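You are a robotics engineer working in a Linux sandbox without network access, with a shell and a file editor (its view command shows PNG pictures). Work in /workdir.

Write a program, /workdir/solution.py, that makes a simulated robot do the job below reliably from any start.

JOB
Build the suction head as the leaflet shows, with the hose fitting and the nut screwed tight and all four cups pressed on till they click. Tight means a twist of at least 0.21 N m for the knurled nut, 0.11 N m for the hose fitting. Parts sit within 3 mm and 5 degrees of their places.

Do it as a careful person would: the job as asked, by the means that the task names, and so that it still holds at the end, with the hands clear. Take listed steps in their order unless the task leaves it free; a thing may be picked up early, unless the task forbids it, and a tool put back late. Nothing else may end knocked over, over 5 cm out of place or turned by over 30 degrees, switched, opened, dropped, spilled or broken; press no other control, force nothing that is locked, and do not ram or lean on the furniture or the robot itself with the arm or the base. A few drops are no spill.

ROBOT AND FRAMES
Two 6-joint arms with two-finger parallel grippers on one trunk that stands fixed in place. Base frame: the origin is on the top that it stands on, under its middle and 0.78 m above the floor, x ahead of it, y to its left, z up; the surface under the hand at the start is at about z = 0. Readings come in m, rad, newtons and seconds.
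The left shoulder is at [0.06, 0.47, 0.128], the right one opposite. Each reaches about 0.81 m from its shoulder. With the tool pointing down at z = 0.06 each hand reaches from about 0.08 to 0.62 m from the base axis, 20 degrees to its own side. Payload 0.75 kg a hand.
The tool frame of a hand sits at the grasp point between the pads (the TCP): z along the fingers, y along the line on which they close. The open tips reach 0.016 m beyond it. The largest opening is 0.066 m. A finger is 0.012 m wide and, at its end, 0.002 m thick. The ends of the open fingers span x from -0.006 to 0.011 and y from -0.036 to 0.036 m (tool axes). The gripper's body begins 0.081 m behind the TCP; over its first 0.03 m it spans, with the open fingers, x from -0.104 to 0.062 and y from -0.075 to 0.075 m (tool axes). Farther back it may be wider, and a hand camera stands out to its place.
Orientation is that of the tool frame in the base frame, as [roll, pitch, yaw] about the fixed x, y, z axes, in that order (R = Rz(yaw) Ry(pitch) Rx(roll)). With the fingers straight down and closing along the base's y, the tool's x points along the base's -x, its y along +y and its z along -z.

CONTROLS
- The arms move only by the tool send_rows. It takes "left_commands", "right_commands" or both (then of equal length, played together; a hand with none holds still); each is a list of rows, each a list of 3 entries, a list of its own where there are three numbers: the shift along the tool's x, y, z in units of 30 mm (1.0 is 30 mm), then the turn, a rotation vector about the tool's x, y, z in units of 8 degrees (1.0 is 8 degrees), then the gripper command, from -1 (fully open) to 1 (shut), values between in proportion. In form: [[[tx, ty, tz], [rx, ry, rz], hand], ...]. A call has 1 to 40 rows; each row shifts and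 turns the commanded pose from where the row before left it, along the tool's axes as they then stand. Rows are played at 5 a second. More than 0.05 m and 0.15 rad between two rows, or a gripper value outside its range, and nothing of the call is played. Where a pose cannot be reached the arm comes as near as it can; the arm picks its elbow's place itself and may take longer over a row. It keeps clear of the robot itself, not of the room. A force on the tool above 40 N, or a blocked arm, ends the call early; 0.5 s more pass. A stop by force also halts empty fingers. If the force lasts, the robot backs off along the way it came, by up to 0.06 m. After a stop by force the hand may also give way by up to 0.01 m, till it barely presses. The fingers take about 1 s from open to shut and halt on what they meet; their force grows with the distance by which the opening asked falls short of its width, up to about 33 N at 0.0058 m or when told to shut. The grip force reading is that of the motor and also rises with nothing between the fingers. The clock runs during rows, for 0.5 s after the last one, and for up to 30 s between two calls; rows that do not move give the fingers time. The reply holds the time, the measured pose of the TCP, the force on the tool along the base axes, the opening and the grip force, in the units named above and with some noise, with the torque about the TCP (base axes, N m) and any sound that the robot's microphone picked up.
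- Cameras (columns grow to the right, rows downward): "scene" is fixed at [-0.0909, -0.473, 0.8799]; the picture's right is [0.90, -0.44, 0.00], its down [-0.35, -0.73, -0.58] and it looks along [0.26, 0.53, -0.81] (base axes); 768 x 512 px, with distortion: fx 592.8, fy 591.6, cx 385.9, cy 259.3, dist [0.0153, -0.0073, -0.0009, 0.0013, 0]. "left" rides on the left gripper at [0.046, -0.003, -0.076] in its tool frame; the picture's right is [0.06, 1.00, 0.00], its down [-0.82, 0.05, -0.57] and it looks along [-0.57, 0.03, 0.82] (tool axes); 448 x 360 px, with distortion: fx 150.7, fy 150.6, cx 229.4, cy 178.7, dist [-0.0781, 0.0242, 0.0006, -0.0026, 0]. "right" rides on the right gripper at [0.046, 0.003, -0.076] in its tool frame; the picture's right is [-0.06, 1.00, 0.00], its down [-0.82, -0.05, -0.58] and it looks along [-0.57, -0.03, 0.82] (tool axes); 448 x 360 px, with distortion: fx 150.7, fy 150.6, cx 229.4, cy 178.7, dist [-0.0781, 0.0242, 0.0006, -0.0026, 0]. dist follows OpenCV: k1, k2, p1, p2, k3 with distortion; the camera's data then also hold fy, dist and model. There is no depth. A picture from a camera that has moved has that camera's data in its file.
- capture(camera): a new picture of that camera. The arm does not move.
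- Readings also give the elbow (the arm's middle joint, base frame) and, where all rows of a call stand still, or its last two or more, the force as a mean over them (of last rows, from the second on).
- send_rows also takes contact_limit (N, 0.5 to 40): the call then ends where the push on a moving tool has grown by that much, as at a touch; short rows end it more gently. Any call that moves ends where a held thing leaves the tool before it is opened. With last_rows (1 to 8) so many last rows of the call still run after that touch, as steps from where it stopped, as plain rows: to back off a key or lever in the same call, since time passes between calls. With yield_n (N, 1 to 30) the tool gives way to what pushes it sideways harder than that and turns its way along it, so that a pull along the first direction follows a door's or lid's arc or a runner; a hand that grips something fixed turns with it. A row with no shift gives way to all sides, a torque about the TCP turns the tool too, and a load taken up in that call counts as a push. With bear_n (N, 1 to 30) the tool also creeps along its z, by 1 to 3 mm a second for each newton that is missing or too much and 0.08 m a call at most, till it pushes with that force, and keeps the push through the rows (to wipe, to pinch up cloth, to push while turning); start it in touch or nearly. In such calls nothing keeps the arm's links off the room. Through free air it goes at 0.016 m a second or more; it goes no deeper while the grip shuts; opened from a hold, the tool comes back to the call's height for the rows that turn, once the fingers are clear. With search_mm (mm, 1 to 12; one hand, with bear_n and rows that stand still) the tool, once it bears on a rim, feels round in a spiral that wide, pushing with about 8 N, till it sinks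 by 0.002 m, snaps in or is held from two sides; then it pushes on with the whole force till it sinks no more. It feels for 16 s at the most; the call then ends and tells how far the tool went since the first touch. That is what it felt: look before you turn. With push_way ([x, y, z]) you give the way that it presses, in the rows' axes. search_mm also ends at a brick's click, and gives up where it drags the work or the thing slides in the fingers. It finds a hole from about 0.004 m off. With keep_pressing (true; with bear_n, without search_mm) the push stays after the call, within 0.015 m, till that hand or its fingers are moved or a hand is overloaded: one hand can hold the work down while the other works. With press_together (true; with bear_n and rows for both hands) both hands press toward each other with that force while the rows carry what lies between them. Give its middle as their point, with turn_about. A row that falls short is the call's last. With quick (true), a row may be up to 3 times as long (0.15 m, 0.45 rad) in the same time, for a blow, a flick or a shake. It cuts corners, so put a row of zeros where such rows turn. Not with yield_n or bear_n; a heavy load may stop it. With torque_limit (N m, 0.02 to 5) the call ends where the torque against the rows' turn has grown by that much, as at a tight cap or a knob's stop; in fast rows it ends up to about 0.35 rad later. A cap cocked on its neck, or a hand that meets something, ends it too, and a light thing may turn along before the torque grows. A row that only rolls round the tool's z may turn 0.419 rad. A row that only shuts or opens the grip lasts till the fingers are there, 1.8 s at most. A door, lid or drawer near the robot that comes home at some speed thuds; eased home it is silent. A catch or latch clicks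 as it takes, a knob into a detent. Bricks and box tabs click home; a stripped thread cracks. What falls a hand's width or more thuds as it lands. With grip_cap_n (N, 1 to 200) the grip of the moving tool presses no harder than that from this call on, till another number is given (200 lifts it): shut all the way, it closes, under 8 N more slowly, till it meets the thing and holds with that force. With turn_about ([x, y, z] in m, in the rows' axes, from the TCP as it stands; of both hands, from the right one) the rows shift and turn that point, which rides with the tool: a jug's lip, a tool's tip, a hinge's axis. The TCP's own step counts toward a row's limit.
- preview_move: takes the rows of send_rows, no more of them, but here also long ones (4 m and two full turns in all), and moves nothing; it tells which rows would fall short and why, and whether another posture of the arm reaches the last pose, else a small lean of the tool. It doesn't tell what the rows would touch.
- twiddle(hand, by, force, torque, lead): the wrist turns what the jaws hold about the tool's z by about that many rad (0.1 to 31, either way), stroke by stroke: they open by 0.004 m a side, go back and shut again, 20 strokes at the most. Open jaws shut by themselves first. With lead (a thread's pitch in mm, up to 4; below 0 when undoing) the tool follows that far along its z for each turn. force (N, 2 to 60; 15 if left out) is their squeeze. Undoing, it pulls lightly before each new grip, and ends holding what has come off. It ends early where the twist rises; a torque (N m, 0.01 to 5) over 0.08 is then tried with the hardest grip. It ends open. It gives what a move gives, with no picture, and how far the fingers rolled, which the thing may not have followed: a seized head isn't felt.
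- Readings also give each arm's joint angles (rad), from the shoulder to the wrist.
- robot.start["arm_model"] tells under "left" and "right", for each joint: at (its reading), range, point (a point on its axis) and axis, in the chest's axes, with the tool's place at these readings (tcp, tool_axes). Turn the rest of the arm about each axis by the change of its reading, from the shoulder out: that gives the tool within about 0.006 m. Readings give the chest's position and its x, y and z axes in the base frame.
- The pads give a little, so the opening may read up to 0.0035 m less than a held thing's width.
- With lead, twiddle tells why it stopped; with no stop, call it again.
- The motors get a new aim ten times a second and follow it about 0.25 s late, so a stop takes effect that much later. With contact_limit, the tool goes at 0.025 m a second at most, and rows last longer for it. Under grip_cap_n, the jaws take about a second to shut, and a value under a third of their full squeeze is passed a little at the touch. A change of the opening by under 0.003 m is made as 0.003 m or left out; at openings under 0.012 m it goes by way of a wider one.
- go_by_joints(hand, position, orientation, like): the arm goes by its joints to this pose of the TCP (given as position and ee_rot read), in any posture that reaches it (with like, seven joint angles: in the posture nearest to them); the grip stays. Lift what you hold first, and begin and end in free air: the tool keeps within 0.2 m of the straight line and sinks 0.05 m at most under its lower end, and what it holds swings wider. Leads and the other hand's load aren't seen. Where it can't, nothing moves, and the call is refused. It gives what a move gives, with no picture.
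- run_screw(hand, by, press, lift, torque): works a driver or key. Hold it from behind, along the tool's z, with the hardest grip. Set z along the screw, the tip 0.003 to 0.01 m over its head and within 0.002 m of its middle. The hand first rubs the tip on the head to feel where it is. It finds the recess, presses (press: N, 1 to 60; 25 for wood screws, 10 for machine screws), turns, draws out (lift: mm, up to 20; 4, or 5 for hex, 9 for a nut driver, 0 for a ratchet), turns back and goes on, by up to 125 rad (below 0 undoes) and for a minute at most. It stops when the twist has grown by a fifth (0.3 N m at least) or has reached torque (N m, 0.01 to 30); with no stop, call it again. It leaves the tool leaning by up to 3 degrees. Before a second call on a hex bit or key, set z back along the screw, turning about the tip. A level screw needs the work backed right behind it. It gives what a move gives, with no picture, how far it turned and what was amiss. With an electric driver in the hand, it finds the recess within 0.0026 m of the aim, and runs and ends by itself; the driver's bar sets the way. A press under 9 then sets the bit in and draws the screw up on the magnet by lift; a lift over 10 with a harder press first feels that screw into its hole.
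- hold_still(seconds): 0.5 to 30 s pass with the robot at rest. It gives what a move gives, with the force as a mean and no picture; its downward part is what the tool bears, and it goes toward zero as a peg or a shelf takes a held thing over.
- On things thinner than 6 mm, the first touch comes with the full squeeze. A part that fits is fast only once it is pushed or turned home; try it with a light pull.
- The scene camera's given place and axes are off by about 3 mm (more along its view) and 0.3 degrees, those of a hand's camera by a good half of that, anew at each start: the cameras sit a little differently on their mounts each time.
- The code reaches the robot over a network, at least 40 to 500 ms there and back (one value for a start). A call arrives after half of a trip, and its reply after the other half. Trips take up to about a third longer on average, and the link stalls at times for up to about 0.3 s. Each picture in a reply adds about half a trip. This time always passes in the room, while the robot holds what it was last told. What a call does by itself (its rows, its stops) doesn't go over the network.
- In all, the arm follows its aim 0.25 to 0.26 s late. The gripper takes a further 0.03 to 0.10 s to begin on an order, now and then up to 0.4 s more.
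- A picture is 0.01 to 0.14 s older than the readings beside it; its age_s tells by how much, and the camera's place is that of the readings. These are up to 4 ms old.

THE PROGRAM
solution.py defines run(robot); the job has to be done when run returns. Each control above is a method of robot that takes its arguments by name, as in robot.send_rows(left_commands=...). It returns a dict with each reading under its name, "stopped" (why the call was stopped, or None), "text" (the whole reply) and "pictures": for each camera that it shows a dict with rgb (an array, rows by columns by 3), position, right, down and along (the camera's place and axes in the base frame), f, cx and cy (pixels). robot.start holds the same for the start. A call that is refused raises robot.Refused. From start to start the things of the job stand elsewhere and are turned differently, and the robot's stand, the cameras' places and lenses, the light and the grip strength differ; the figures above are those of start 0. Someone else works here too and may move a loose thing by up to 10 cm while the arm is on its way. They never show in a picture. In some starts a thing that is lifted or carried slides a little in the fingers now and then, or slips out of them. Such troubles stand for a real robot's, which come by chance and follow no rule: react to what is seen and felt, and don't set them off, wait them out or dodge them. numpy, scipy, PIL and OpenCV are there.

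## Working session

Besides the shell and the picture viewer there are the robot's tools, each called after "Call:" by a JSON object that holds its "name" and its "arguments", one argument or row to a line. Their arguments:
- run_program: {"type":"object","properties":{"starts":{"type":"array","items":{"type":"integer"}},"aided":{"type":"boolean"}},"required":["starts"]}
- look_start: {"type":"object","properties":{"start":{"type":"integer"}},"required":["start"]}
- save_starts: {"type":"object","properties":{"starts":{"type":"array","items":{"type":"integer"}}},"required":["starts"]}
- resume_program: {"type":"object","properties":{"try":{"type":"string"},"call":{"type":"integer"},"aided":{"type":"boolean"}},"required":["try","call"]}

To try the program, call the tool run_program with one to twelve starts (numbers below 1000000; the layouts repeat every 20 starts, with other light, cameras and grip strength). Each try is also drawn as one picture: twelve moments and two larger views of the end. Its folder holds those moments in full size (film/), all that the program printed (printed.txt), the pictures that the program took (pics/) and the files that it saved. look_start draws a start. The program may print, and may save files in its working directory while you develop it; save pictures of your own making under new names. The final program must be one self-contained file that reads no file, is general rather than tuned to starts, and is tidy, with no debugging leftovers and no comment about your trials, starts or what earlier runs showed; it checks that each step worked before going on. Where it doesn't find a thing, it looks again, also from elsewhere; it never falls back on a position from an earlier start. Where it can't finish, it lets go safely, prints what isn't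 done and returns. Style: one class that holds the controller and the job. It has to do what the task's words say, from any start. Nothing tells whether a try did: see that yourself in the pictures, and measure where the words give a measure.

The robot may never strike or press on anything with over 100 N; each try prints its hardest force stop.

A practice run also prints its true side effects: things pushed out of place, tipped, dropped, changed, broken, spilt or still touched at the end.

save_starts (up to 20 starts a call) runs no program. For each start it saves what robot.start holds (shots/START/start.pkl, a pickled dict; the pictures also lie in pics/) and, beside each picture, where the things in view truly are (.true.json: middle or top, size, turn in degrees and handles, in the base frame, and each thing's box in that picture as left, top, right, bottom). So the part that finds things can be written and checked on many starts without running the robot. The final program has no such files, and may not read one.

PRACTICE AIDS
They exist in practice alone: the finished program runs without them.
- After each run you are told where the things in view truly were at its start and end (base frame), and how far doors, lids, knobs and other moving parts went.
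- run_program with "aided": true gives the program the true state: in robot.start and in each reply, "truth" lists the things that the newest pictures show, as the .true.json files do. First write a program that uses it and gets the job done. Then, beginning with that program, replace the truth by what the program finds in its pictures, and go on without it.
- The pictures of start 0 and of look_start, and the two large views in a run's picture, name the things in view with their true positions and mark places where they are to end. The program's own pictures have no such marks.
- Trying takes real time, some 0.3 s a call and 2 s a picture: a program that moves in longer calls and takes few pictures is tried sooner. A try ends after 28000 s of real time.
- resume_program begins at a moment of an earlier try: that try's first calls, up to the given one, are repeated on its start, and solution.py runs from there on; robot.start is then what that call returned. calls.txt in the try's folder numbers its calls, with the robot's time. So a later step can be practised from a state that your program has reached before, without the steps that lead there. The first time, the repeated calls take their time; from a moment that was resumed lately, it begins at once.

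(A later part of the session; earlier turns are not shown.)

```bash
cd /workdir && cat src/a_head.py src/b_core.py
```

```text
"""Builds the suction head of the leaflet with a two-armed robot.

One Kalman filter holds the errors of both arms, the camera mounts and the poses of all
things, and is updated by fitting the things' edges to each picture. A sampling planner picks
grasps that keep clear of the rest. Each step is checked by sight or by feel, and tried again
where it failed.
"""
from types import SimpleNamespace

import cv2
import numpy as np
from scipy.spatial import ConvexHull
from scipy.spatial.transform import Rotation

MM, DEG = 1e-3, np.pi / 180
EX, EY, EZ = np.eye(3)
DOWN = np.diag([-1.0, 1.0, -1.0])
OPEN = 66 * MM


class Record(SimpleNamespace):
    __eq__, __ne__, __hash__ = object.__eq__, object.__ne__, object.__hash__


# ---------------------------------------------------------------- geometry

def rot(vector):
    return cv2.Rodrigues(np.asarray(vector, float))[0]


def rotvec(R):
    return Rotation.from_matrix(R).as_rotvec()


def pose(R=np.eye(3), p=(0, 0, 0)):
    T = np.eye(4)
    T[:3, :3], T[:3, 3] = R, p
    return T


def inv(T):
    return pose(T[:3, :3].T, -T[:3, :3].T @ T[:3, 3])


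def apply(T, points):
    return points @ np.swapaxes(T[..., :3, :3], -1, -2) + (T[..., None, :3, 3] if T.ndim > 2 else T[:3, 3])


def shifted(T, offset):
    T = T.copy()
    T[..., :3, 3] += offset
    return T


def moved(T, step):
    """T turned about its own origin and shifted, by a rotation vector and an offset."""
    return pose(rot(step[:3]) @ T[:3, :3], T[:3, 3] + step[3:])


def step_to(goal, T):
    return np.r_[rotvec(goal[:3, :3] @ T[:3, :3].T), goal[:3, 3] - T[:3, 3]]


def norm(v):
    return np.linalg.norm(v, axis=-1)


def unit(v):
    return v / (norm(v)[..., None] + 1e-12)


def angle(a, b):
    return np.arccos(np.clip(unit(a) @ unit(b), -1, 1))


def swing(a, b):
    """The shortest rotation that takes direction a to direction b."""
    return rot(unit(np.cross(a, b)) * angle(a, b))


def skew(v):
    return np.array([[0, -v[2], v[1]], [v[2], 0, -v[0]], [-v[1], v[0], 0]])


def spread(turn, shift):
    """Standard deviations of a pose from degrees and millimetres, each one number or three."""
    return np.r_[np.ones(3) * turn * DEG, np.ones(3) * shift * MM]


def turns(axis, angles):
    """Rotation matrices about the y (1) or z (2) axis."""
    R = np.zeros(np.shape(angles) + (3, 3))
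    i, j = (axis + 1) % 3, (axis + 2) % 3
    R[..., axis, axis] = 1
    R[..., i, i] = R[..., j, j] = np.cos(angles)
    R[..., j, i], R[..., i, j] = np.sin(angles), -np.sin(angles)
    return R


def pointing(tilts, spins):
    """Tool poses by tilt against the vertical and by turn about it."""
    tilt, spin = np.meshgrid(tilts, spins, indexing='ij')
    poses = np.tile(np.eye(4), tilt.shape + (1, 1))
    poses[..., :3, :3] = turns(2, spin) @ DOWN @ turns(1, -tilt)
    return poses


# ---------------------------------------------------------------- shapes (given in mm)

def convex(points):
    points = np.array(points, float) * MM
    planes = np.unique(ConvexHull(points).equations.round(7), axis=0)
    return Record(points=points, planes=planes)


def slab(xs, ys, zs):
    return convex([(x, y, z) for x in xs for y in ys for z in zs])


def drum(r0, z0, r1, z1, x=0, sides=20):
    a = (np.arange(sides) + 0.5) * 2 * np.pi / sides
    return convex(np.vstack([np.c_[x + r * np.cos(a), r * np.sin(a), z + 0 * a] for r, z in ((r0, z0), (r1, z1))]))


def line(a, b, count):
    """Edge samples: rows of a point and a tangent."""
    a, b = np.array(a) * MM, np.array(b) * MM
    return np.c_[np.linspace(a, b, 2 * count + 1)[1::2], np.tile(unit(b - a), (count, 1))]


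def ring(x, y, z, r, count=14):
    a = np.arange(count) * 2 * np.pi / count
    return np.c_[np.c_[x + r * np.cos(a), y + r * np.sin(a), z + 0 * a] * MM, -np.sin(a), np.cos(a), 0 * a]


def rim(xs, ys, zs, pitch):
    """The top edges of a slab; the last column is the height of the side below them."""
    corners = [(xs[0], ys[0]), (xs[1], ys[0]), (xs[1], ys[1]), (xs[0], ys[1])]
    rows = np.vstack([line((*a, zs[1]), (*b, zs[1]), int(norm(np.subtract(a, b)) / pitch))
                      for a, b in zip(corners, corners[1:] + corners[:1])])
    return np.c_[rows, np.full(len(rows), (zs[1] - zs[0]) * MM)]


def shape(pieces, edges=(), **more):
    points = np.vstack([piece.points for piece in pieces])
    edges = np.vstack([np.pad(e, ((0, 0), (0, 7 - e.shape[1]))) for e in edges] + [np.zeros((0, 7))])
    underside = (edges[:, :3] - edges[:, 6:] * EZ)[edges[:, 6] > 0]
    skin = np.vstack([points[::1 + len(points) // 100], underside, underside[::4] * [1, 0, 1]])
    return Record(pieces=pieces, edges=edges, skin=skin, low=points.min(0), high=points.max(0),
                  middle=(points.min(0) + points.max(0)) / 2, **more)


def turned(profile, pieces=(), edges=(), coloured=slice(None), **more):
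    """A round part from (radius, height, radius, height) sections; rests are the tilts at which it can lie."""
    drums = [drum(*section) for section in profile]
    rings = [ring(0, 0, z, r, int(2.5 * r)) for r, z in np.unique(np.reshape(profile, (-1, 2)), axis=0)]
    return shape(drums + list(pieces), rings + list(edges), profile=np.array(profile, float),
                 coloured=shape(drums[coloured] or drums), tinted=len(drums[coloured]) > 0, **more)


def ridges(prism):
    """The edges of an upright prism."""
    low, high = np.split(prism.points / MM, 2)
    return [line(a, b, 5) for starts, ends in ((low, np.roll(low, 1, 0)), (high, np.roll(high, 1, 0)), (low, high))
            for a, b in zip(starts, ends)]


BORES, PORT = (-84, -44, 44, 84), 122
BOARD = (-130, 130), (-330, 330), (0, 6)
RACK = (-84, -56), (125, 291), (6, 23)
BLOCK = (-108, 138), (-28, 28), (-32, 0)
GASKET = (-102, 102), (-23, 23), (0, 3)
PLATE = (-102, 102), (-22, 22), (0, 8)
RAILS = [slab((43, 107), (y - 3, y + 3), (0, 14)) for y in (-188, -62, 62, 188)]
HEXAGON = drum(12.7, 7, 12.7, 21.7, sides=6)
SHAPES = dict(
    board=shape([slab(*BOARD[:2], (-12, 6)), slab(*RACK)] + RAILS,
                [rim(*BOARD, 8), rim(*RACK, 5)] + [ring(-70, 208 + y, 23, 6.1) for y in (-67.5, -22.5, 22.5, 67.5)]),
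    block=shape([slab(*BLOCK), drum(4, 0, 4, 29, sides=8), drum(2.5, 0, 2.5, 7, -22, 8), drum(2.5, 0, 2.5, 7, 22, 8)],
                [rim(*BLOCK, 4)] + [ring(x, 0, 0, 6.3) for x in BORES + (PORT,)]),
    gasket=shape([slab(*GASKET)], [rim(*GASKET, 4)] + [ring(x, 0, 3, 6.2) for x in BORES] + [ring(0, 0, 3, 4.6)]),
    plate=shape([slab(*PLATE)], [rim(*PLATE, 4)] + [ring(x, 0, 8, 5.4) for x in BORES] + [ring(0, 0, 8, 4.7)]),
    stem=turned([(5.8, 0, 5.8, 16), (9.3, 16, 9.3, 21), (4.9, 21, 4.9, 46), (3.7, 46, 3.7, 56)], rests=(0, 92)),
    cup=turned([(8.7, 0, 8.7, 11), (8.7, 11, 13.2, 15), (13.2, 15, 10.2, 18.5), (10.2, 18.5, 15, 26)], rests=(0, 73, 180)),
    nut=turned([(9.1, 0, 9.1, 5.5), (14.7, 5.5, 14.7, 20)], [], [ring(0, 0, z, 4, 12) for z in (0, 20)], slice(0),
               rests=(0, 24, 44, 90, 180)),
    fitting=turned([(5.6, 0, 5.6, 7), (8, 22, 8, 30), (9, 30, 9, 33)], [HEXAGON], ridges(HEXAGON), slice(2, 3),
                   rests=(0, 55, 90, 180)),
    # What stands behind the board (the leaflet on its stand, and stock), in the board's frame.
    backdrop=shape([convex([(x, y, z) for x, z in ((132, 0), (335, 0), (335, 270), (264, 270)) for y in (-25, 425)]),
                    slab((185, 265), (-115, -15), (0, 70)), slab((250, 450), (-520, -200), (0, 115))]),
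    trunk=shape([drum(58, 0, 58, 60, sides=12), drum(24, 60, 24, 420, sides=12)]),
    foot=shape([drum(107, 0, 107, 160, sides=12), drum(107, 160, 70, 225, sides=12)]))

# One finger with the jaws shut, and the gripper's body, in the tool frame.
FINGER = [[(9.8, 0, 16.3), (0, 0, 15.6), (9.8, 2, 16.3), (0, 2, 15.6), (19.5, 26, -36.5), (21, 5.3, -38),
           (-25.4, 6.9, -53.4), (-20, 26, -50)],
          [(x, y, z) for x in (-19, 24) for y, z in ((6, -39), (31, -38), (36, -50), (36, -76), (8, -76))]]
FINGER_EDGES = [((9.75, 0.06, 16.41), (0.03, -0.25, 15.38), 4), ((-1.2, 0.1, 11.9), (-22.9, 6.1, -46.5), 20),
                ((10.2, 1.4, 13.8), (14.6, 13, -10.1), 14)]
BODY = (-104, 62), (-75, 75), (-135, -81)
WRIST = shape([slab(*BODY), slab((-35, 35), (-35, 35), (-230, -135))])


def jaws(gap):
    """The two fingers at an opening."""
    def side(points, sign):
        return (np.array(points) + [0, gap / MM / 2, 0]) * [1, sign, 1]
    return shape([convex(side(piece, s)) for piece in FINGER for s in (-1, 1)],
                 [line(side(a, s), side(b, s), n) for a, b, n in FINGER_EDGES for s in (-1, 1)])


def hand_points(gap):
    """Points on the fingers and on the gripper's body, for checks of clearance."""
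    wedge, root = np.array(FINGER[0], float), np.array(FINGER[1], float)
    ribs = [np.linspace(wedge[a], wedge[b], 7) for a, b in ((0, 5), (1, 6), (2, 4), (3, 7))]
    finger = np.vstack(ribs + [(ribs[0] + ribs[1]) / 2, (ribs[2] + ribs[3]) / 2, root]) + [0, gap / MM / 2, 0]
    body = [(x, y, z) for x in np.linspace(*BODY[0], 7) for y in np.linspace(*BODY[1], 7) for z in BODY[2]
            if z == BODY[2][1] or x in BODY[0] or y in BODY[1]]
    return (np.vstack([finger, finger * [1, -1, 1], body]) + [0, 0, 2]) * MM


def distance(form, points, reach=30 * MM):
    """Distance of points from a shape; beyond reach it is only a lower bound."""
    x, y, z = (abs(points[..., k] - form.middle[k]) - (form.high - form.low)[k] / 2 for k in range(3))
    result = np.maximum(np.maximum(x, y), z)
    near = result < reach
    if near.any():
        close = np.vstack([points[near].T, np.ones(near.sum())])
        result[near] = np.min([(piece.planes @ close).max(0) for piece in form.pieces], 0)
    return result


def hides(form, eye, points, margin):
    """Which points the shape, grown by a margin, hides from the eye."""
    hidden = np.zeros(len(points), bool)
    rays = points - eye
    near = norm(np.cross(unit(rays), form.middle - eye)) < norm(form.high - form.low) / 2 + 2 * MM
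    for piece in form.pieces if near.any() else ():
        slope = rays[near] @ piece.planes[:, :3].T + 1e-12
        t = (margin - piece.planes[:, 3] - piece.planes[:, :3] @ eye) / slope
        enter, leave = np.where(slope < 0, t, 0).max(1), np.where(slope > 0, t, 9).min(1)
        hidden[near] |= (enter < leave) & (enter < 1 - (2.5 * abs(margin) + MM) / norm(rays[near]))
    return hidden


def outline(form, eye):
    """The edges of a round part that an eye sees: points, normals across the view, and on which side its colour is."""
    side = unit(np.cross(EZ, eye))
    flanks = [line(s * r0 * side + z0 * EZ, s * r1 * side + z1 * EZ, int(np.ceil((z1 - z0) / 2.5)))
              for r0, z0, r1, z1 in form.profile for s in (-1, 1)]
    edges = np.vstack([form.edges[:, :6]] + flanks)
    edges = edges[~hides(form, eye, edges[:, :3], -0.15 * MM)]
    points, normals = edges[:, :3], np.cross(edges[:, 3:], unit(edges[:, :3] - eye))
    beside = np.vstack([points + s * 0.7 * MM * unit(normals) for s in (-1, 1)])
    inner, outer = np.split(hides(form.coloured, eye, 3 * beside - 2 * eye, 0) * form.tinted, 2)
    return points, normals, inner.astype(float) - outer


# ---------------------------------------------------------------- pictures

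def project(lens, points):
    depth = np.maximum(points[..., 2], 2 * MM)
    x, y = np.clip(points[..., 0] / depth, -4, 4), np.clip(points[..., 1] / depth, -4, 4)
    k1, k2, p1, p2, k3 = lens.dist
    r2 = x * x + y * y
    gain = 1 + r2 * (k1 + r2 * (k2 + r2 * k3))
    return np.stack([lens.fx * (x * gain + 2 * p1 * x * y + p2 * (r2 + 2 * x * x)) + lens.cx,
                     lens.fy * (y * gain + p1 * (r2 + 2 * y * y) + 2 * p2 * x * y) + lens.cy], -1)


def sight_lines(lens, pixels):
    K = np.array([[lens.fx, 0, lens.cx], [0, lens.fy, lens.cy], [0, 0, 1]])
    flat = cv2.undistortPoints(np.array(pixels, float).reshape(-1, 1, 2), K, lens.dist)[:, 0]
    return np.c_[flat, np.ones(len(flat))]


def sample(image, pixels, how=cv2.INTER_LINEAR):
    """The image at a two-dimensional array of pixel positions; zero outside."""
    return cv2.remap(image, pixels.astype(np.float32), None, how)


def within(mask, pixels):
    return sample(mask.view(np.uint8), pixels[None], cv2.INTER_NEAREST)[0] > 0 if len(pixels) else np.zeros(0, bool)


def silhouette(view, hulls, grow=0):
    """The mask of convex bodies, each given by its corners in the camera's frame."""
    mask = np.zeros(view.image.shape[:2], np.uint8)
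    for points in hulls:
        if points[:, 2].min() > 5 * MM:
            corners = np.round(project(view.lens, points) * 8).astype(np.int32)
            cv2.fillConvexPoly(mask, cv2.convexHull(corners), 1, shift=3)
    return cv2.dilate(mask, np.ones((2 * grow + 1,) * 2)) > 0


def blur(image, sigma):
    return cv2.GaussianBlur(image, (0, 0), sigma)


def ramp(value, zero, one):
    return np.clip((value - zero) / (one - zero), 0, 1)


def edge_maps(image):
    """How clearly each pixel is an edge across each of eight directions."""
    smooth = blur(np.sqrt(image + 0.01), 0.8).reshape(*image.shape[:2], -1)
    gx, gy = (cv2.Sobel(smooth, -1, a, 1 - a).reshape(smooth.shape) / 8 for a in (1, 0))
    xx, xy, yy = (np.einsum('ijk,ijk->ij', a, b) for a, b in ((gx, gx), (gx, gy), (gy, gy)))
    power = xx + yy + 1e-9
    maps = []
    for a in np.arange(8) * np.pi / 8:
        c, s = np.float32(np.cos(a)), np.float32(np.sin(a))
        share = np.square((xx * c * c + 2 * xy * c * s + yy * s * s) / power)
        maps.append(share * share * power / (power + np.float32(0.025 ** 2)))
    return maps


def edge_field(image, colour):
    """For each pixel: the doubled direction of its edge, whatever the contrast, and the fall of a colour."""
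    smooth = np.log(blur(image, 0.7) + 0.05)
    gx, gy = (cv2.Sobel(smooth, -1, a, 1 - a) / 8 for a in (1, 0))
    xx, xy, yy = ((a * b).sum(2) for a, b in ((gx, gx), (gx, gy), (gy, gy)))
    level = cv2.dilate(xx + yy, np.ones((3, 3))) + np.float32(0.05 ** 2)
    return np.dstack([(xx - yy) / level, 2 * xy / level] + [cv2.Sobel(colour, -1, a, 1 - a) / -3 for a in (1, 0)])


def nearest_edges(image, pixels, normals, reach):
    """Offset and strength of the best edge along each normal, within reach pixels."""
    steps = np.arange(-reach - 1, reach + 1.01, 0.5)
    along = pixels[:, None] + steps[None, :, None] * normals[:, None]
    sideways = (normals[:, ::-1] * [1, -1])[:, None]
    profile = sum(sample(image, along + k * sideways, cv2.INTER_CUBIC) for k in (-0.8, 0, 0.8)) / 3
    change = profile[:, :-2] - profile[:, 2:]
    slope = norm(change)
    middle = slope[:, 1:-1]
    merit = ((middle >= slope[:, :-2]) & (middle > slope[:, 2:])) * middle / (middle + 0.04)
    merit = merit * np.exp(-0.5 * (steps[2:-2] / reach) ** 2)
    best, rows = merit.argmax(1) + 1, np.arange(len(pixels))
    before, peak, after = (slope[rows, best + k] for k in (-1, 0, 1))
    found = merit.max(1) > 0
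    offset = steps[best + 1] + 0.25 * (before - after) / np.minimum(before - 2 * peak + after, -1e-9)
< truncated lines 343-461 >
..., None, np.eye(4), spread(0.35, 3.5))
        self.add('trunk', None, np.eye(4))
        for arm in self.arms:
            self.add('foot', None, pose(p=arm.shoulder * [1, 1, 0]))
        self.sounds, self.target, self.bad_poses = [], NOWHERE, []
        self.board_top = BOARD[2][1] * MM
        self.slabs = [self.add(kind, None, NOWHERE, np.zeros(6)) for kind in ('board', 'block', 'gasket', 'plate')]
        self.board, self.block, self.gasket, self.plate = self.slabs
        self.backdrop = self.add('backdrop', self.board, np.eye(4))
        self.parts = [self.add(kind, None, NOWHERE) for kind in ['fitting', 'nut'] + 4 * ['stem', 'cup']]
        self.fitting, self.nut = self.parts[:2]
        self.stems, self.cups = self.parts[2::2], self.parts[3::2]
        self.surveyed = self.block_ready = False
        self.read(robot.start)

    # ------------------------------------------------------------ the model of the room

    def new_states(self, sigma):
        start = len(self.x)
        self.x, self.P = np.r_[self.x, 0 * sigma], np.pad(self.P, (0, len(sigma)))
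        self.P[start:, start:] = np.diag(sigma ** 2)
        return slice(start, len(self.x))

    def make_arm(self, name):
        start = self.robot.start
        model, real = start['arm_model'][name], [0, 1, 3, 4, 5, 6]
        points, axes, at = (np.array(model[key])[real] for key in ('point', 'axis', 'at'))
        upper, fore, hand = points[2] - points[1], points[4] - points[2], model['tcp'] - points[4]
        signs = np.sign([axes[0, 2], 1, 1, axes[3] @ fore, 1, axes[5] @ hand])
        arm = Record(kind='arm', name=name, parent=None, signs=signs, shoulder=points[1] + start['chest position'],
                     lengths=norm(np.array([upper, fore, hand])), q=at * signs,
                     bend=np.arctan2(upper @ np.cross(axes[1], EZ), upper[2]) - at[1],
                     limits=np.sort(np.array(model['range'])[real] * signs[:, None]),
                     errors=self.new_states(ARM_ERRORS), slot=self.new_states(ARM_DRIFT),
                     synced=False, parked=False, pace=1.0, offset=np.zeros(6), gap=OPEN, asked=OPEN, held=None)
        arm.base = arm.command = self.tool_reading(start, name)
        arm.camera = self.make_camera(name, arm, inv(arm.base), spread(0.25, 1.8))
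        arm.fingers = Record(kind='fingers', parent=arm, base=np.eye(4), slot=None, shape=jaws(OPEN))
        return arm

    def make_camera(self, name, parent, to_parent, sigma):
        picture = self.robot.start['pictures'][name]
        R = Rotation.from_matrix(np.array([picture[key] for key in ('right', 'down', 'along')]).T).as_matrix()
        lens = Record(fx=picture['f'], fy=picture['fy'], cx=picture['cx'], cy=picture['cy'],
                      dist=np.array(picture['dist'], float))
        return Record(kind='camera', name=name, parent=parent, base=to_parent @ pose(R, picture['position']),
                      slot=self.new_states(sigma), lens=lens, wood=WOOD, checks=0)

    def add(self, kind, parent, base, sigma=None):
        """A new thing, at a pose in its parent's frame; without sigma it is fixed there."""
        thing = Record(kind=kind, shape=SHAPES[kind], parent=parent, base=base, lost=base[2, 3] < 0,
                       slot=None if sigma is None else self.new_states(sigma), how=KINDS.get(kind),
                       aim=None, seat=None, fast=False, turned=0.0, attempts=0, misses=[], guess=(0.3, None))
        self.things.append(thing)
        return thing

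    def put(self, thing, parent, base, sigma):
        """Forgets where a thing was, and gives it a pose in its parent's frame."""
        thing.parent, thing.base, thing.lost = parent, base, False
        self.x[thing.slot] = self.P[thing.slot] = self.P[:, thing.slot] = 0
        self.loosen(thing, sigma)

    def lose(self, thing):
        thing.misses.append(self.where(thing))
        thing.parent, thing.base, thing.lost, thing.seat = None, NOWHERE, True, None

    def loosen(self, thing, sigma):
        self.P[thing.slot, thing.slot] += np.diag(sigma ** 2)

    def hand_over(self, thing, parent, sigma=spread(0.5, 0.7)):
        """From now on the thing moves with another parent; what is known of its pose is kept."""
        (T, G), (above, G_above) = self.frame(thing), self.frame(parent)
        thing.parent, thing.base = parent, inv(above) @ T
        if thing.slot is not None:
            F = np.eye(len(self.x))
            F[thing.slot] = np.linalg.solve(self.twists(above[:3, :3], T[:3, 3]), G - G_above)
            self.P, self.x[thing.slot] = F @ self.P @ F.T, 0
            self.loosen(thing, sigma)

    @staticmethod
    def twists(R, origin):
        return np.block([[R, np.zeros((3, 3))], [skew(origin) @ R, R]])

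    def true_tool(self, arm, q, reading):
        dq = joint_errors(arm, q) @ self.x[arm.errors]
        return moved(forward(arm, q + dq)[0] @ inv(forward(arm, q)[0]) @ reading, self.x[arm.slot])

    def where(self, node):
        if node is None:
            return np.eye(4)
        if node.kind == 'arm':
            return self.true_tool(node, node.q, node.base)
        return self.where(node.parent) @ (node.base if node.slot is None else moved(node.base, self.x[node.slot]))

    def frame(self, node):
        """A node's pose in the base frame, and the twist by which each state moves it."""
        if node is None:
            return np.eye(4), np.zeros((6, len(self.x)))
        above, G = self.frame(node.parent)
        if node.kind == 'arm':
            T, (_, axes, points) = self.where(node), forward(node, node.q)
            G[:, node.errors] = np.c_[axes, np.cross(points, axes)].T @ joint_errors(node, node.q)
        else:
            T = above @ (node.base if node.slot is None else moved(node.base, self.x[node.slot]))
        if node.slot is not None:
            G[:, node.slot] = self.twists(above[:3, :3], T[:3, 3])
        return T, G

    def between(self, a, b):
        """The pose of b in the frame of a."""
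        return inv(self.where(a)) @ self.where(b)

    @staticmethod
    def tool_reading(reply, name):
        return pose(Rotation.from_euler('xyz', reply[name + '_ee_rot']).as_matrix(), reply[name + '_position'])

    def read(self, reply):
        """Takes over the readings. What the model of an arm leaves unexplained fades as the arm moves."""
        for arm in self.arms:
            reading = self.tool_reading(reply, arm.name)
            step = step_to(reading, arm.base)
            keep = np.exp(-norm(step[:3]) / 1.0 - norm(step[3:]) / 0.25)
            self.x[arm.slot] *= keep
            self.P[arm.slot] *= keep
            self.P[:, arm.slot] *= keep
            self.loosen(arm, ARM_DRIFT * np.sqrt(1 - keep ** 2))
            arm.base, arm.q = reading, np.delete(reply[arm.name + '_joint angles'], 2) * arm.signs
            exact = inverse(arm, reading)
            if abs(exact - arm.q).max() < 0.02:
                arm.q = exact
            if reply[arm.name + '_finger_gap'] != arm.gap:
                arm.gap = reply[arm.name + '_finger_gap']
                arm.fingers.shape = jaws(arm.gap)
        self.sounds.append(reply.get('heard', ''))
        return reply

    # ------------------------------------------------------------ fitting the model to pictures

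    def snap(self, camera):
        reply = self.robot.capture(camera=camera.name)
        self.sounds.append(reply.get('heard', ''))
        return self.make_view(camera, reply['pictures'][camera.name]['rgb'])

    def make_view(self, camera, rgb):
        """A picture, with masks of what is free of the arms, and clear of the fingers too."""
        view = Record(camera=camera, lens=camera.lens, image=rgb.astype(np.float32) / 255, maps={}, wood=None,
                      free=np.zeros(rgb.shape[:2], bool))
        view.free[5:-5 if camera.parent is None else -30, 5:-5] = True
        back = inv(self.where(camera))
        for arm in self.arms:
            if arm is not camera.parent:
                _, _, joints = forward(arm, arm.q)
                cube = slab(*[(-36, 36)] * 3).points
                hulls = [np.vstack([cube + a, cube + b]) for a, b in zip(joints[1:3], joints[2:4])]
                hulls += [apply(self.where(arm), piece.points) for piece in arm.fingers.shape.pieces + WRIST.pieces]
                view.free &= ~silhouette(view, [apply(back, points) for points in hulls], 2)
        view.clear = view.free
        if camera.parent is not None:
            to_camera = self.between(camera, camera.parent)
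            fingers = [apply(to_camera, piece.points) for piece in camera.parent.fingers.shape.pieces]
            view.clear = view.free & ~silhouette(view, fingers, 2)
        return view

    def visible(self, view, thing, points):
        """Which of a thing's points (in the base frame) the camera sees."""
        C = self.where(view.camera)
        local = apply(inv(C), points)
        seen = within(view.clear, project(view.lens, local)) & (local[:, 2] > 15 * MM)
        for other in self.things:
            if seen.any() and other is not thing:
                back = inv(self.where(other))
                seen[seen] = ~hides(other.shape, apply(back, C[:3, 3]), apply(back, points[seen]), 0.4 * MM)
        return seen

    def edges_of(self, view, thing):
        """The edges that a thing should show: points and tangents in its own frame."""
        T, edges = self.where(thing), thing.shape.edges
        to_camera = inv(self.where(view.camera)) @ T
        eye = inv(to_camera)[:3, 3]
        top = project(view.lens, apply(to_camera, edges[:, :3]))
        below = project(view.lens, apply(to_camera, edges[:, :3] - edges[:, 6:] * EZ))
        ahead = project(view.lens, apply(to_camera, edges[:, :3] + 0.1 * MM * edges[:, 3:6]))
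        side = abs(((below - top) * unit(ahead - top)[:, ::-1] * [1, -1]).sum(1))
        facing = (np.cross(edges[:, 3:6], EZ) * (eye - edges[:, :3])).sum(1) > 0
        edges = edges[~(facing & (side > 0.6) & (side < 3.5)), :6]
        if thing.kind != 'fingers':
            edges = edges[~hides(thing.shape, eye, edges[:, :3], -0.2 * MM)]
        return edges[self.visible(view, thing, apply(T, edges[:, :3]))]

    def linearise(self, view, thing, edges):
        """Pixels and normals of edges, their motion by a twist of the thing, and that twist by the states."""
        (C, G_camera), (T, G) = self.frame(view.camera), self.frame(thing)
        points, tangents = apply(T, edges[:, :3]), edges[:, 3:6] @ T[:3, :3].T
        pixels = project(view.lens, apply(inv(C), points))
        by_shift = np.stack([project(view.lens, apply(inv(C), points + 1e-5 * e)) - pixels for e in np.eye(3)], -1) / 1e-5
        normals = unit(np.einsum('nij,nj->ni', by_shift, tangents))[:, ::-1] * [1, -1]
        flow = np.concatenate([np.cross((points - T[:3, 3])[:, None], by_shift), by_shift], -1)
        return pixels, normals, flow, np.linalg.solve(self.twists(np.eye(3), T[:3, 3]), G - G_camera)

    def close_in(self, view, models, S):
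        """Searches at random for the twists that put the edges near edges of the picture."""
        if 'edges' not in view.maps:
            view.maps['edges'] = edge_maps(view.image)
        flow = np.vstack([np.pad(m[2], ((0, 0), (0, 0), (6 * k, len(S) - 6 * k - 6))) for k, m in enumerate(models)])
        pixels, normals = (np.vstack([m[k] for m in models]) for k in (0, 1))
        some = slice(None, None, 1 + len(pixels) // 250)
        values, vectors = np.linalg.eigh(S)
        root = vectors * np.sqrt(np.maximum(values, 0))
        flow, pixels, normals = flow[some] @ root, pixels[some], normals[some]
        modes = np.linalg.svd(np.einsum('ni,nij->nj', normals, flow), full_matrices=False)[2][:8]
        flow = (flow @ modes.T).astype(np.float32)
        band = np.round(np.arctan2(normals[:, 1], normals[:, 0]) * 8 / np.pi).astype(int) % 8
        height, width = view.free.shape
        chance = np.random.default_rng(0)
        mean, cover = np.zeros(len(modes)), np.eye(len(modes))
        for sigma, count in ((4, 2000), (4, 600), (2.5, 600), (2.5, 400), (1.3, 400), (1.3, 400), (1.3, 300)):
            if sigma not in view.maps:
                view.maps[sigma] = np.vstack([blur(m * view.clear, sigma) for m in view.maps['edges']])
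            tries = chance.multivariate_normal(mean, cover, count).astype(np.float32)
            at = np.clip(pixels + np.moveaxis(flow @ tries.T, 2, 0), 0, [width - 1, height - 1])
            at[..., 1] += band * height
            merit = sample(view.maps[sigma], at, cv2.INTER_NEAREST).mean(1) - 0.002 * (tries ** 2).sum(1)
            best = tries[np.argsort(-merit)[:30]]
            mean, cover = best[:8].mean(0), 1.2 * np.cov(best.T) + 0.02 ** 2 * np.eye(len(modes))
        return root @ modes.T @ mean

    def fit(self, view, things, commit=True):
        """Fits things to a picture. Gives, for each, the number of edge points in view and the share that match."""
        start = self.x.copy()
        scores = [(0, 0.0)] * len(things)
        for reach in (None, 3.5, 2.5, 2, 1.5, 1.5):
            if reach in (None, 3.5, 2):
                edges = [self.edges_of(view, thing) for thing in things]
                shown = [k for k in range(len(things)) if len(edges[k]) >= 8]
                if not shown:
                    self.x = start
                    return scores
            models = [self.linearise(view, things[k], edges[k]) for k in shown]
            Z = np.vstack([m[3] for m in models])
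            S = Z @ self.P @ Z.T + np.diag(np.tile(spread(0.06, 0.12), len(shown)) ** 2)
            J = np.vstack([np.pad(np.einsum('ni,nij->nj', m[1], m[2]), ((0, 0), (6 * k, len(S) - 6 * k - 6)))
                           for k, m in enumerate(models)])
            if reach is None:
                if np.percentile(np.einsum('ni,ij,nj->n', J, S, J), 70) > 1.5 ** 2:
                    self.x = start + self.P @ Z.T @ np.linalg.solve(S, self.close_in(view, models, S))
                continue
            offset, strength = np.hstack([nearest_edges(view.image, m[0], m[1], reach) for m in models])
            y = Z @ (self.x - start)
            target = offset + J @ y
            for _ in range(4):
                weight = ramp(strength, 0.012, 0.05) / (1 + ((target - J @ y) * 4 / reach) ** 2) ** 2 / 0.4 ** 2
                A = J.T @ (weight[:, None] * J)
                pull = np.linalg.solve(np.eye(len(S)) + A @ S, J.T @ (weight * target))
                y = S @ pull
            self.x = start + self.P @ Z.T @ pull
        matched = np.split(ramp(strength, 0.012, 0.05) * (abs(target - J @ y) < 0.6),
                           np.cumsum([len(m[0]) for m in models])[:-1])
        for k, match in zip(shown, matched):
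            scores[k] = (len(match), float(match.mean()))
        if commit:
            gain = self.P @ Z.T
            self.P = self.P - gain @ np.linalg.solve(np.eye(len(S)) + A @ S, A) @ gain.T
            self.P = (self.P + self.P.T) / 2
        return scores
```

```bash
cd /workdir && sed -n 340,392p src/a_head.py; sed -n 1,72p src/b_core.py
```

```text
    before, peak, after = (slope[rows, best + k] for k in (-1, 0, 1))
    found = merit.max(1) > 0
    offset = steps[best + 1] + 0.25 * (before - after) / np.minimum(before - 2 * peak + after, -1e-9)
    return np.where(found, offset, 0), peak * found


# ---------------------------------------------------------------- arm kinematics

def forward(arm, q):
    """Tool pose, joint axes and points on them, for joint angles (also for many at once)."""
    R1 = turns(2, q[..., 0])
    R3 = R1 @ turns(1, q[..., 1] + q[..., 2])
    R4 = R3 @ turns(2, q[..., 3])
    R = R4 @ turns(1, q[..., 4]) @ turns(2, q[..., 5])
    elbow = arm.shoulder + (R1 @ turns(1, q[..., 1] + arm.bend))[..., 2] * arm.lengths[0]
    wrist = elbow + R3[..., 2] * arm.lengths[1]
    T = np.zeros(q.shape[:-1] + (4, 4))
    T[..., :3, :3], T[..., :3, 3], T[..., 3, 3] = R, wrist + R[..., 2] * arm.lengths[2], 1
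    axes = np.stack([R1[..., 2], R1[..., 1], R1[..., 1], R3[..., 2], R4[..., 1], R[..., 2]], -2)
    shoulder = arm.shoulder + 0 * elbow
    return T, axes, np.stack([shoulder, shoulder, elbow, wrist, wrist, wrist], -2)


def inverse(arm, T):
    """Joint angles with the elbow up and the wrist bent down; not a number where out of reach."""
    upper, fore, hand = arm.lengths
    w = T[..., :3, 3] - hand * T[..., :3, 2] - arm.shoulder
    span = np.where(norm(w) < upper + fore, norm(w), np.nan)
    q1 = np.arctan2(w[..., 1], w[..., 0])
    lean = np.arctan2(norm(w[..., :2]), w[..., 2])
    q2 = lean - np.arccos(np.clip((upper ** 2 + span ** 2 - fore ** 2) / (2 * upper * span), -1, 1)) - arm.bend
    q23 = lean + np.arccos(np.clip((fore ** 2 + span ** 2 - upper ** 2) / (2 * fore * span), -1, 1))
    R = np.swapaxes(turns(2, q1) @ turns(1, q23), -1, -2) @ T[..., :3, :3]
    return np.stack([q1, q2, q23 - q2, np.arctan2(R[..., 1, 2], R[..., 0, 2]), np.arccos(np.clip(R[..., 2, 2], -1, 1)),
                     np.arctan2(R[..., 2, 1], -R[..., 2, 0])], -1)


def gravity(arm, q):
    """Rough torques of the arm's own weight about its joints."""
    T, axes, points = forward(arm, q)
    masses = ((1, 0.8, 0.35 * points[1] + 0.65 * points[2]), (2, 0.32, 0.67 * points[2] + 0.33 * points[3]),
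              (3, 0.41, 0.17 * points[2] + 0.83 * points[3]), (5, 0.77, apply(T, np.array([-10, 0, -100]) * MM)))
    torque = np.zeros(6)
    for last, mass, centre in masses:
        lever = centre - points[:last + 1]
        torque[:last + 1] += 9.81 * mass * (axes[:last + 1, 1] * lever[:, 0] - axes[:last + 1, 0] * lever[:, 1])
    return torque


def joint_errors(arm, q):
    """The matrix that takes an arm's error terms (offsets, sag, slack) to errors of its joints."""
    torque = gravity(arm, q)
    return np.hstack([np.eye(6), np.diag(torque)[:, 1:5], np.diag(np.tanh(torque / 0.03))[:, 3:]])


# Colours, from the logarithms of red to green, of brightness and of blue to green, each beside the board's wood.
LIKENESS = dict(
    board=lambda red, light, blue: ramp(light, -0.5, -0.25) * ramp(abs(blue), 0.09, 0.04),
    block=lambda red, light, blue: ramp(light, -0.45, -0.1) * ramp(blue, 0.05, 0.15) * ramp(abs(red + 0.1), 0.4, 0.25),
    gasket=lambda red, light, blue: ramp(red, 0.25, 0.6) * ramp(blue, -0.55, -0.35),
    plate=lambda red, light, blue: ramp(red, -0.2, -0.45) * ramp(blue, 0.35, 0.52),
    stem=lambda red, light, blue: ramp(blue - 0.15 * light, -0.12, -0.6) * ramp(red + 0.2 * blue, 0.15, 0.05),
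    cup=lambda red, light, blue: ramp(red, -0.25, -0.7) * ramp(blue, 0.5, 0.35),
    nut=lambda red, light, blue: ramp(light - cv2.blur(light, (61, 61)), -0.3, -0.7) * ramp(abs(red + 0.1), 0.45, 0.3),
    fitting=lambda red, light, blue: ramp(red + 0.2 * blue + 0.05 * light, 0.1, 0.3))
WOOD, WOOD_ON_TABLE = np.float32([0.1, -0.55, -0.2]), np.float32([0.065, 0.55, -0.09])
ARM_ERRORS = np.r_[0.012, 0.015, 0.02, 0.035, 0.035, 0.035, 0.003, 0.005, 0.015, 0.015, 0.003, 0.003, 0.003]
ARM_DRIFT = spread(0.15, 0.6)
DESCENT = np.r_[0, 0, 0, -4 * MM * EZ]
SOFTNESS = np.array([0, 2.7, 1.75, 0, 0, 0]) * 1e-3
FRICTION, STRAIGHT_WRIST, RESERVE = 3.5, 0.3, np.array([0, 0, 0, 0.2, 0, 0.3])
SURVEY = ((0.19, 0.26, 0.17, 0, 0), (0.30, 0.24, 0.17, -15, 10), (0.26, 0.06, 0.16, -35, 10), (0.19, 0.05, 0.15, -10, -5),
          (0.24, 0.17, 0.12, -90, 15))
PAD, FINGERTIP = np.array([3, 0, 12]) * MM, np.array([5, 0, 18.3]) * MM
NO_TILT, SLIGHT_TILTS = np.zeros(1), np.arange(-20, 21, 5) * DEG
TILTS, ALL_TILTS = np.arange(-60, 61, 5) * DEG, np.arange(-180, 180, 10) * DEG
NOWHERE = pose(p=-EZ)
# The planes that bound the work area; the first is the table's top.
FENCE = np.array([[0, 0, 1, 0], [-1, 0, 0, 0.71], [0, -1, 0, 0.63], [0, 1, 0, 0.63], [-0.56, -0.83, 0, 0.8],
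                  [-0.56, 0.83, 0, 0.8]])


def handling(height, gaps, opening, squeeze, seat=0, entry=0, slack=3.5, start=0, pitch=0, twist=0, weight=0):
    """How a kind of thing is held and mounted (mm, N, N m).

    Its seat is a height on the block. It meets the block at entry above that, its thread catches at start, and it may
    be let go at slack above where it comes to rest.
    """
    return Record(height=height * MM, gaps=np.array(gaps) * MM, opening=opening * MM, squeeze=squeeze, seat=seat * MM,
                  entry=entry * MM, slack=slack * MM, start=start * MM, pitch=pitch * MM, twist=twist, weight=weight)


KINDS = dict(
    block=handling(-22, (51, 59), 66, 200, weight=6),
    fitting=handling(17, (18, 27), 40, 200, -7.5, 7.5, 2, start=4.5, pitch=1.5, twist=0.19),
    gasket=handling(-2, (42, 49), 56, 14, 0, 29),
    stem=handling(33, (6, 12), 28, 200, -13, 16, 8),
    plate=handling(-1, (40, 47), 54, 200, 8, 35),
    nut=handling(12, (25, 32), 44, 200, 16, 13, 3, start=7, pitch=1.25, twist=0.32),
    cup=handling(16, (14, 32), 44, 15, 34, 9, 4.5))
AROUND = np.vstack([np.zeros(3), np.eye(3), -np.eye(3)]) * 15 * MM


def tint(image, sigma=0.6):
    logs = np.log(blur(image, sigma) + 0.03)
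    return logs - logs[..., 1:2] * np.float32([1, 0, 1])


def likeness(image, wood, kind):
    """For each pixel, from 0 to 1, how much its colour is that of a kind of thing."""
    return LIKENESS[kind](*np.moveaxis(tint(image) - wood, 2, 0)).astype(np.float32)


class SuctionHeadJob:
    """The controller and the job. A step that fails raises RuntimeError and is tried again."""

    def __init__(self, robot):
        self.robot = robot
        self.x, self.P = np.zeros(0), np.zeros((0, 0))
        self.things = []
        self.arms = [self.make_arm(name) for name in ('left', 'right')]
        self.scene = self.make_camera('scene', None, np.eye(4), spread(0.35, 3.5))
        self.add('trunk', None, np.eye(4))
        for arm in self.arms:
            self.add('foot', None, pose(p=arm.shoulder * [1, 1, 0]))
```

```bash
cd /workdir && cat src/c_find.py src/c_parts.py
```

```text
    # ------------------------------------------------------------ finding the large things

    def take_white(self, view):
        """Takes the colour of the board's wood, beside which all other colours are judged."""
        if self.board.lost:
            view.camera.wood = np.median(tint(view.image)[view.clear], 0) + WOOD_ON_TABLE
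        else:
            xs, ys = np.meshgrid(np.linspace(-0.12, 0.12, 12), np.linspace(-0.32, 0.32, 30))
            points = apply(self.where(self.board), np.c_[xs.ravel(), ys.ravel(), np.full(xs.size, self.board_top)])
            points = points[self.visible(view, self.board, points)]
            if len(points) > 25:
                pixels = project(view.lens, apply(inv(self.where(view.camera)), points))
                view.camera.wood = np.median(tint(sample(view.image, pixels[None]), 0.1)[0], 0)
        view.wood = view.camera.wood

    def rectangles(self, view, size, height, colour, yaws):
        """The best places (x, y, yaw) of a level rectangle, by its edges and by what it holds."""
        cell, count, middle = 4 * MM, 300, np.array([0.3, 0.0])
        axis = (np.arange(count) - count / 2) * cell
        points = np.stack([*np.meshgrid(axis + middle[0], axis + middle[1]), np.full((count, count), height)], -1)
        local = apply(inv(self.where(view.camera)), points)
        pixels = np.where(local[..., 2:] > 0, project(view.lens, local), -9)
        top = sample(blur(np.sqrt(view.image), 0.8), pixels)
        known = sample(view.clear.astype(np.float32), pixels)
        inner = (sample(colour, pixels) - 0.35) * known
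        known = cv2.erode(known, np.ones((3, 3)))
        long, wide = np.round(np.array(size) / cell / 2).astype(int)
        found = []
        for yaw in yaws:
            M = cv2.getRotationMatrix2D((count / 2, count / 2), yaw / DEG, 1)
            colours, holds, valid = (cv2.warpAffine(a, M, (count, count)) for a in (top, inner, known))
            gx, gy = (cv2.transform(cv2.Sobel(colours, -1, a, 1 - a) ** 2, np.ones((1, 3))) for a in (1, 0))
            ends = cv2.blur(cv2.dilate(valid * gx / (gx + 3 * gy + 0.04), np.ones((1, 2))), (2, 2 * wide))
            sides = cv2.blur(cv2.dilate(valid * gy / (gy + 3 * gx + 0.04), np.ones((2, 1))), (2 * long, 2))
            score = (np.roll(ends, long, 1) + np.roll(ends, -long, 1)) / 6 + cv2.blur(holds, (2 * long, 2 * wide))
            score += (np.roll(sides, wide, 0) + np.roll(sides, -wide, 0)) / 3
            _, best, _, at = cv2.minMaxLoc(score)
            found.append((best, *(middle + (cv2.invertAffineTransform(M) @ [*at, 1] - count / 2) * cell), yaw))
        places = []
        for _, x, y, yaw in sorted(found, reverse=True):
            if all(norm(np.array([x - a, y - b])) > 0.02 or abs(np.sin(yaw - c)) > 0.12 for a, b, c in places):
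                places.append((x, y, yaw))
        return places[:3]

    def hole_contrast(self, view, thing):
        """How much more the picture changes at the thing's holes than beside them."""
        holes = np.array([(x, 0, 0) for x in BORES + (PORT,)]) * MM
        spots = np.vstack([ring(0, 0, 0, r, 8)[:, :3] for r in (2, 4.5)])
        T, back = self.where(thing), inv(self.where(view.camera))
        grey = [sample(view.image, project(view.lens, apply(back @ T, holes[:, None] + spots + side * 14 * MM * EY))).mean(2)
                for side in (-1, 0, 1)]
        plain = (grey[0] + grey[2]).mean(1, keepdims=True) / 2
        contrast = np.minimum(abs(grey[1] - plain).mean(1) / (plain[:, 0] + 0.02), 0.3) / 0.3
        return (contrast * self.visible(view, thing, apply(T, holes))).mean()

    def colour_share(self, view, slab, colour):
        """The share of a slab's top in view that has its colour; one where little of it is in view."""
        edges = slab.shape.edges
        points = apply(self.where(slab), edges[edges[:, 6] > 0, :3] * [0.95, 0.65, 1])
        pixels = project(view.lens, apply(inv(self.where(view.camera)), points[self.visible(view, slab, points)]))
        return sample(colour, pixels[None]).mean() if len(pixels) > 25 else 1

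    def find_slab(self, view, thing, heights, sigma):
        """Searches a picture for the board, block, gasket or plate. A doubtful find is only kept as a guess."""
        form = dict(board=BOARD, block=BLOCK, gasket=GASKET, plate=PLATE)[thing.kind]
        size, centre = np.ptp(form, axis=1) * MM, np.array([np.mean(form[0]), 0, form[2][1]]) * MM
        self.take_white(view)
        masked = self.covered(view, inv(self.where(view.camera)), [self.backdrop])
        if thing is self.block:
            masked |= silhouette(view, [apply(self.between(view.camera, self.board), slab(*RACK).points)], 1)
        colour = likeness(view.image, view.wood, thing.kind) * ~masked
        yaws = np.arange(-8, 9) * DEG if thing is self.board else np.arange(0, 180, 3) * DEG
        before, finds = (self.x, self.P, None, NOWHERE, True), []
        parent = None if thing is self.board else self.board
        for height in heights:
            for x, y, yaw in self.rectangles(view, size[:2], height, colour, yaws):
                for half_turn in (0, np.pi) if thing is self.block else (0,):
                    T = pose(rot(EZ * (yaw + half_turn)), [x, y, height]) @ pose(p=-centre)
                    self.x, self.P = before[0].copy(), before[1].copy()
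                    self.put(thing, parent, inv(self.where(parent)) @ T, sigma)
                    merit = self.slab_merit(view, thing, colour)
                    finds.append((merit, self.between(parent, thing), (self.x, self.P, parent, thing.base, False)))
        merit, T, state = max(finds, key=lambda find: find[0])
        self.note('seek', thing.kind, view.camera.name, merit, (self.where(parent) @ T)[:3, 3] * 1000)
        sure = merit > dict(board=0.3, block=0.9).get(thing.kind, 0.6)
        self.x, self.P, thing.parent, thing.base, thing.lost = state if sure else before
        if merit > thing.guess[0]:
            thing.guess = merit, T

    def slab_merit(self, view, thing, colour):
        """Fits a large thing to a picture and tells how well its edges, its holes and its colour agree with it."""
        (count, share), = self.fit(view, [thing])
        merit, T = share * np.sqrt(count / len(thing.shape.edges)), self.where(thing)
        if thing is self.block:
            merit += 0.3 * self.hole_contrast(view, thing)
            merit -= 0.3 * (self.block_ready and T[:3, 0] @ thing.misses[-1][:3, 0] < 0)
        if thing is not self.board:
            merit *= ramp(self.colour_share(view, thing, colour), 0.1, 0.4)
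        return merit * 0.8 ** min(sum(norm(T[:3, 3] - miss[:3, 3]) < 0.012 for miss in thing.misses), 2)

    def covered(self, view, back, things, grow=0):
        """The mask of things in a picture; back takes the base frame to the camera's."""
        hulls = [apply(back @ self.where(thing), piece.points) for thing in things for piece in thing.shape.pieces]
        return silhouette(view, hulls, grow)

    # ------------------------------------------------------------ finding the small parts

    def patches(self, views, kind, point, ignore=()):
        """The surroundings of a point in those views that show it, the nearest first."""
        result = []
        for view in views:
            C = self.where(self.board) @ view.eye
            local = apply(inv(C), point)
            pixel = project(view.lens, local)
            half = int(12 + 70 * MM * view.lens.fx / max(local[2], 0.05))
            low = np.maximum(np.round(pixel).astype(int) - half, 0)
            crop = np.s_[low[1]:low[1] + 2 * half, low[0]:low[0] + 2 * half]
            if local[2] > 0.04 and within(view.clear, pixel + [[0, 0], [-6, 0], [6, 0], [0, -6]]).any():
                image, clear = view.image[crop], view.clear[crop]
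                lens = Record(**{**vars(view.lens), 'cx': view.lens.cx - low[0], 'cy': view.lens.cy - low[1]})
                others = [(t.shape, inv(self.where(t))) for t in self.things if t not in ignore]
                others = [(form, back) for form, back in others
                          if hides(form, apply(back, C[:3, 3]), apply(back, point + AROUND), 4 * MM).any()]
                result.append(Record(back=inv(C), eye=C[:3, 3], lens=lens, clear=clear, others=others, image=image,
                                     scale=view.lens.fx / norm(local), fields={},
                                     field=edge_field(image, likeness(image, view.wood, kind)) * clear[..., None]))
        return sorted(result, key=lambda patch: -patch.scale)[:5]

    @staticmethod
    def evidence(patch, form, T, poses, sigma):
        """How many pixels of edge a patch shows where a part would have them, for poses near T; and of how many."""
        points, normals, side = outline(form, apply(inv(T), patch.eye))
        world = apply(T, points)
        pixels = project(patch.lens, apply(patch.back, world))
        seen = within(patch.clear, pixels)
        for other, back in patch.others:
            seen &= ~hides(other, apply(back, patch.eye), apply(back, world), -0.5 * MM)
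        if not seen.any():
            return np.zeros(len(poses)), 0
        points, normals, side, pixels = points[seen], normals[seen], side[seen], pixels[seen]
        tangents = np.cross(unit(apply(inv(T), patch.eye) - points), normals)
        along = (project(patch.lens, apply(patch.back @ T, points + 0.1 * MM * tangents)) - pixels) * 25
        nx, ny = (unit(along)[:, ::-1] * [-1, 1]).T
        weights = norm(along)[:, None] * np.c_[nx * nx - ny * ny, 2 * nx * ny, side * nx, side * ny]
        if sigma not in patch.fields:
            patch.fields[sigma] = blur(patch.field, sigma) if sigma else patch.field
        found = sample(patch.fields[sigma], project(patch.lens, apply(patch.back @ poses, points)))
        return np.einsum('npc,pc->n', found, weights), norm(along) @ (1 + abs(side))

    def match(self, patches, form, T, sigma, rounds, ignore=None):
        """Searches round a pose for the one that fits best; sigma is given in the part's own axes.

        Unless ignore is None the part has to rest on something. Gives the evidence, its share and the pose.
        """
        chance = np.random.default_rng(0)
        middle = form.middle
        root = sigma if sigma.ndim > 1 else np.diag(sigma)
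        mean, cover, best = np.zeros(6), np.eye(6), T
        for width in rounds + (None,):
            tries = chance.multivariate_normal(mean, cover, 160) if width is not None else mean[None]
            steps = tries @ root.T
            poses = np.tile(np.eye(4), (len(tries), 1, 1))
            poses[:, :3, :3] = Rotation.from_rotvec(steps[:, :3]).as_matrix() @ T[:3, :3]
            poses[:, :3, 3] = apply(T, middle) + steps[:, 3:] - poses[:, :3, :3] @ middle
            found = [self.evidence(patch, form, best, poses, width and round(width * MM * patch.scale, 1)) for patch in patches]
            total = sum(f[1] for f in found) + 1e-9
            merit = sum(f[0] for f in found) - 0.003 * total * (tries ** 2).sum(1)
            if ignore is not None:
                merit -= 0.015 * total * np.maximum(abs(self.clearance(poses, form.skin, ignore)) / MM - 1, 0)
            if width is None:
                return merit[0] - 0.15 * total, merit[0] / total, poses[0]
            elite = tries[np.argsort(-merit)[:16]]
            mean, cover = elite[:8].mean(0), 0.15 * cover + np.cov(elite.T) + 0.01 ** 2 * np.eye(6)
            step = root @ mean
            best = moved(T @ pose(p=middle), step) @ pose(p=-middle)

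    def fit_part(self, views, kind, point, ignore, guess=None, reach=5.0):
        """The pose of a part whose colour is seen at a point, out of all ways in which it can stand or lie."""
        form = SHAPES[kind]
        patches = self.patches(views, kind, point, ignore)
        middle = form.coloured.middle
        starts = [] if guess is None else [guess]
        for tilt in form.rests:
            for yaw in range(0, 360, 30) if tilt % 180 else (0, 30) if kind == 'fitting' else (0,):
                T = pose(rot(EZ * yaw * DEG) @ rot(EY * tilt * DEG))
                starts.append(self.dropped(form, shifted(T, point - apply(T, middle)), ignore))
        tries = []
        for T in starts:
            upright = abs(T[2, 2]) > 0.9999
            sigma = spread([0, 0, 10] if upright else 10, [reach, reach, 3])
            tries.append((self.match(patches[:3], form, T, sigma, (3, 2), ignore), upright))
        results = []
        for (_, _, T), upright in sorted(tries, key=lambda t: -t[0][0] * (1 + t[1]))[:4]:
            if upright:
                T, sigma = self.dropped(form, T, ignore), spread([0, 0, 10], [2, 2, 0])
            else:
                sigma = spread(7, 3)
            merit, share, T = self.match(patches, form, T, sigma, (2, 1.5, 1, 0, 0, 0), ignore)
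            results.append((merit * (1.12 if upright else 1), share, T))
        return max(results, key=lambda result: result[0])

    def dropped(self, form, T, ignore):
        """A pose raised or lowered till the part rests on what is under it."""
        poses = np.array([shifted(T, EZ * (z - apply(T, form.skin)[:, 2].min())) for z in np.arange(0, 0.08, MM)])
        points = form.skin * [0.3, 0.3, 1] if abs(T[2, 2]) > 0.9999 else form.skin
        return poses[np.argmax(self.clearance(poses, points, ignore) > -0.3 * MM)]

    def spots(self, views, kind, known):
        """Places where the views agree on the colour of a kind of part, apart from the known things."""
        axes = np.arange(0.0, 0.62, 4 * MM), np.arange(-0.56, 0.56, 4 * MM)
        heights = (0.012, 0.022, 0.034, 0.05)
        grid = np.stack(np.meshgrid(*axes, heights), -1).reshape(len(axes[1]), -1, 3)
        found, count = 0, 1.0
        for view in views:
            back = inv(self.where(self.board) @ view.eye)
            local = apply(back, grid)
            pixels = np.where(local[..., 2:] > 0.03, project(view.lens, local), -9)
            masked = self.covered(view, back, known, 2) | self.covered(view, back, [self.gasket] * (kind == 'fitting'), 4)
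            valid = (view.clear & ~masked).astype(np.float32)
            colour = likeness(view.image, view.wood, kind) * valid
            found += sample(blur(cv2.dilate(colour, np.ones((3, 3))), 1), pixels)
            count += sample(valid, pixels)
        volume = blur((found / count).reshape(len(axes[1]), len(axes[0]), -1), 0.8 if kind == 'fitting' else 1.5)
        volume -= 2 * blur(volume, 8) * (kind == 'nut')
        near = distance(self.board.shape, apply(inv(self.where(self.board)), grid[:, ::len(heights)]), 1) < 0.14
        best = volume.max(2) * near
        rows, columns = np.nonzero((best == cv2.dilate(best, np.ones((9, 9)))) & (best > 0.04))
        order = np.argsort(-best[rows, columns])
        cells, result = np.stack(np.meshgrid(*axes), -1), []
        for r, c in zip(rows[order][:12], columns[order][:12]):
            level = volume[r, c].argmax()
            labels = cv2.connectedComponents((volume[..., level] > 0.4 * best[r, c]).view(np.uint8))[1]
            blob = (labels == labels[r, c]) & (norm(cells - cells[r, c]) < 1.1 * SHAPES[kind].high[2])
            result.append((np.r_[np.average(cells[blob], 0, best[blob]), heights[level]], best[r, c]))
        return result
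```

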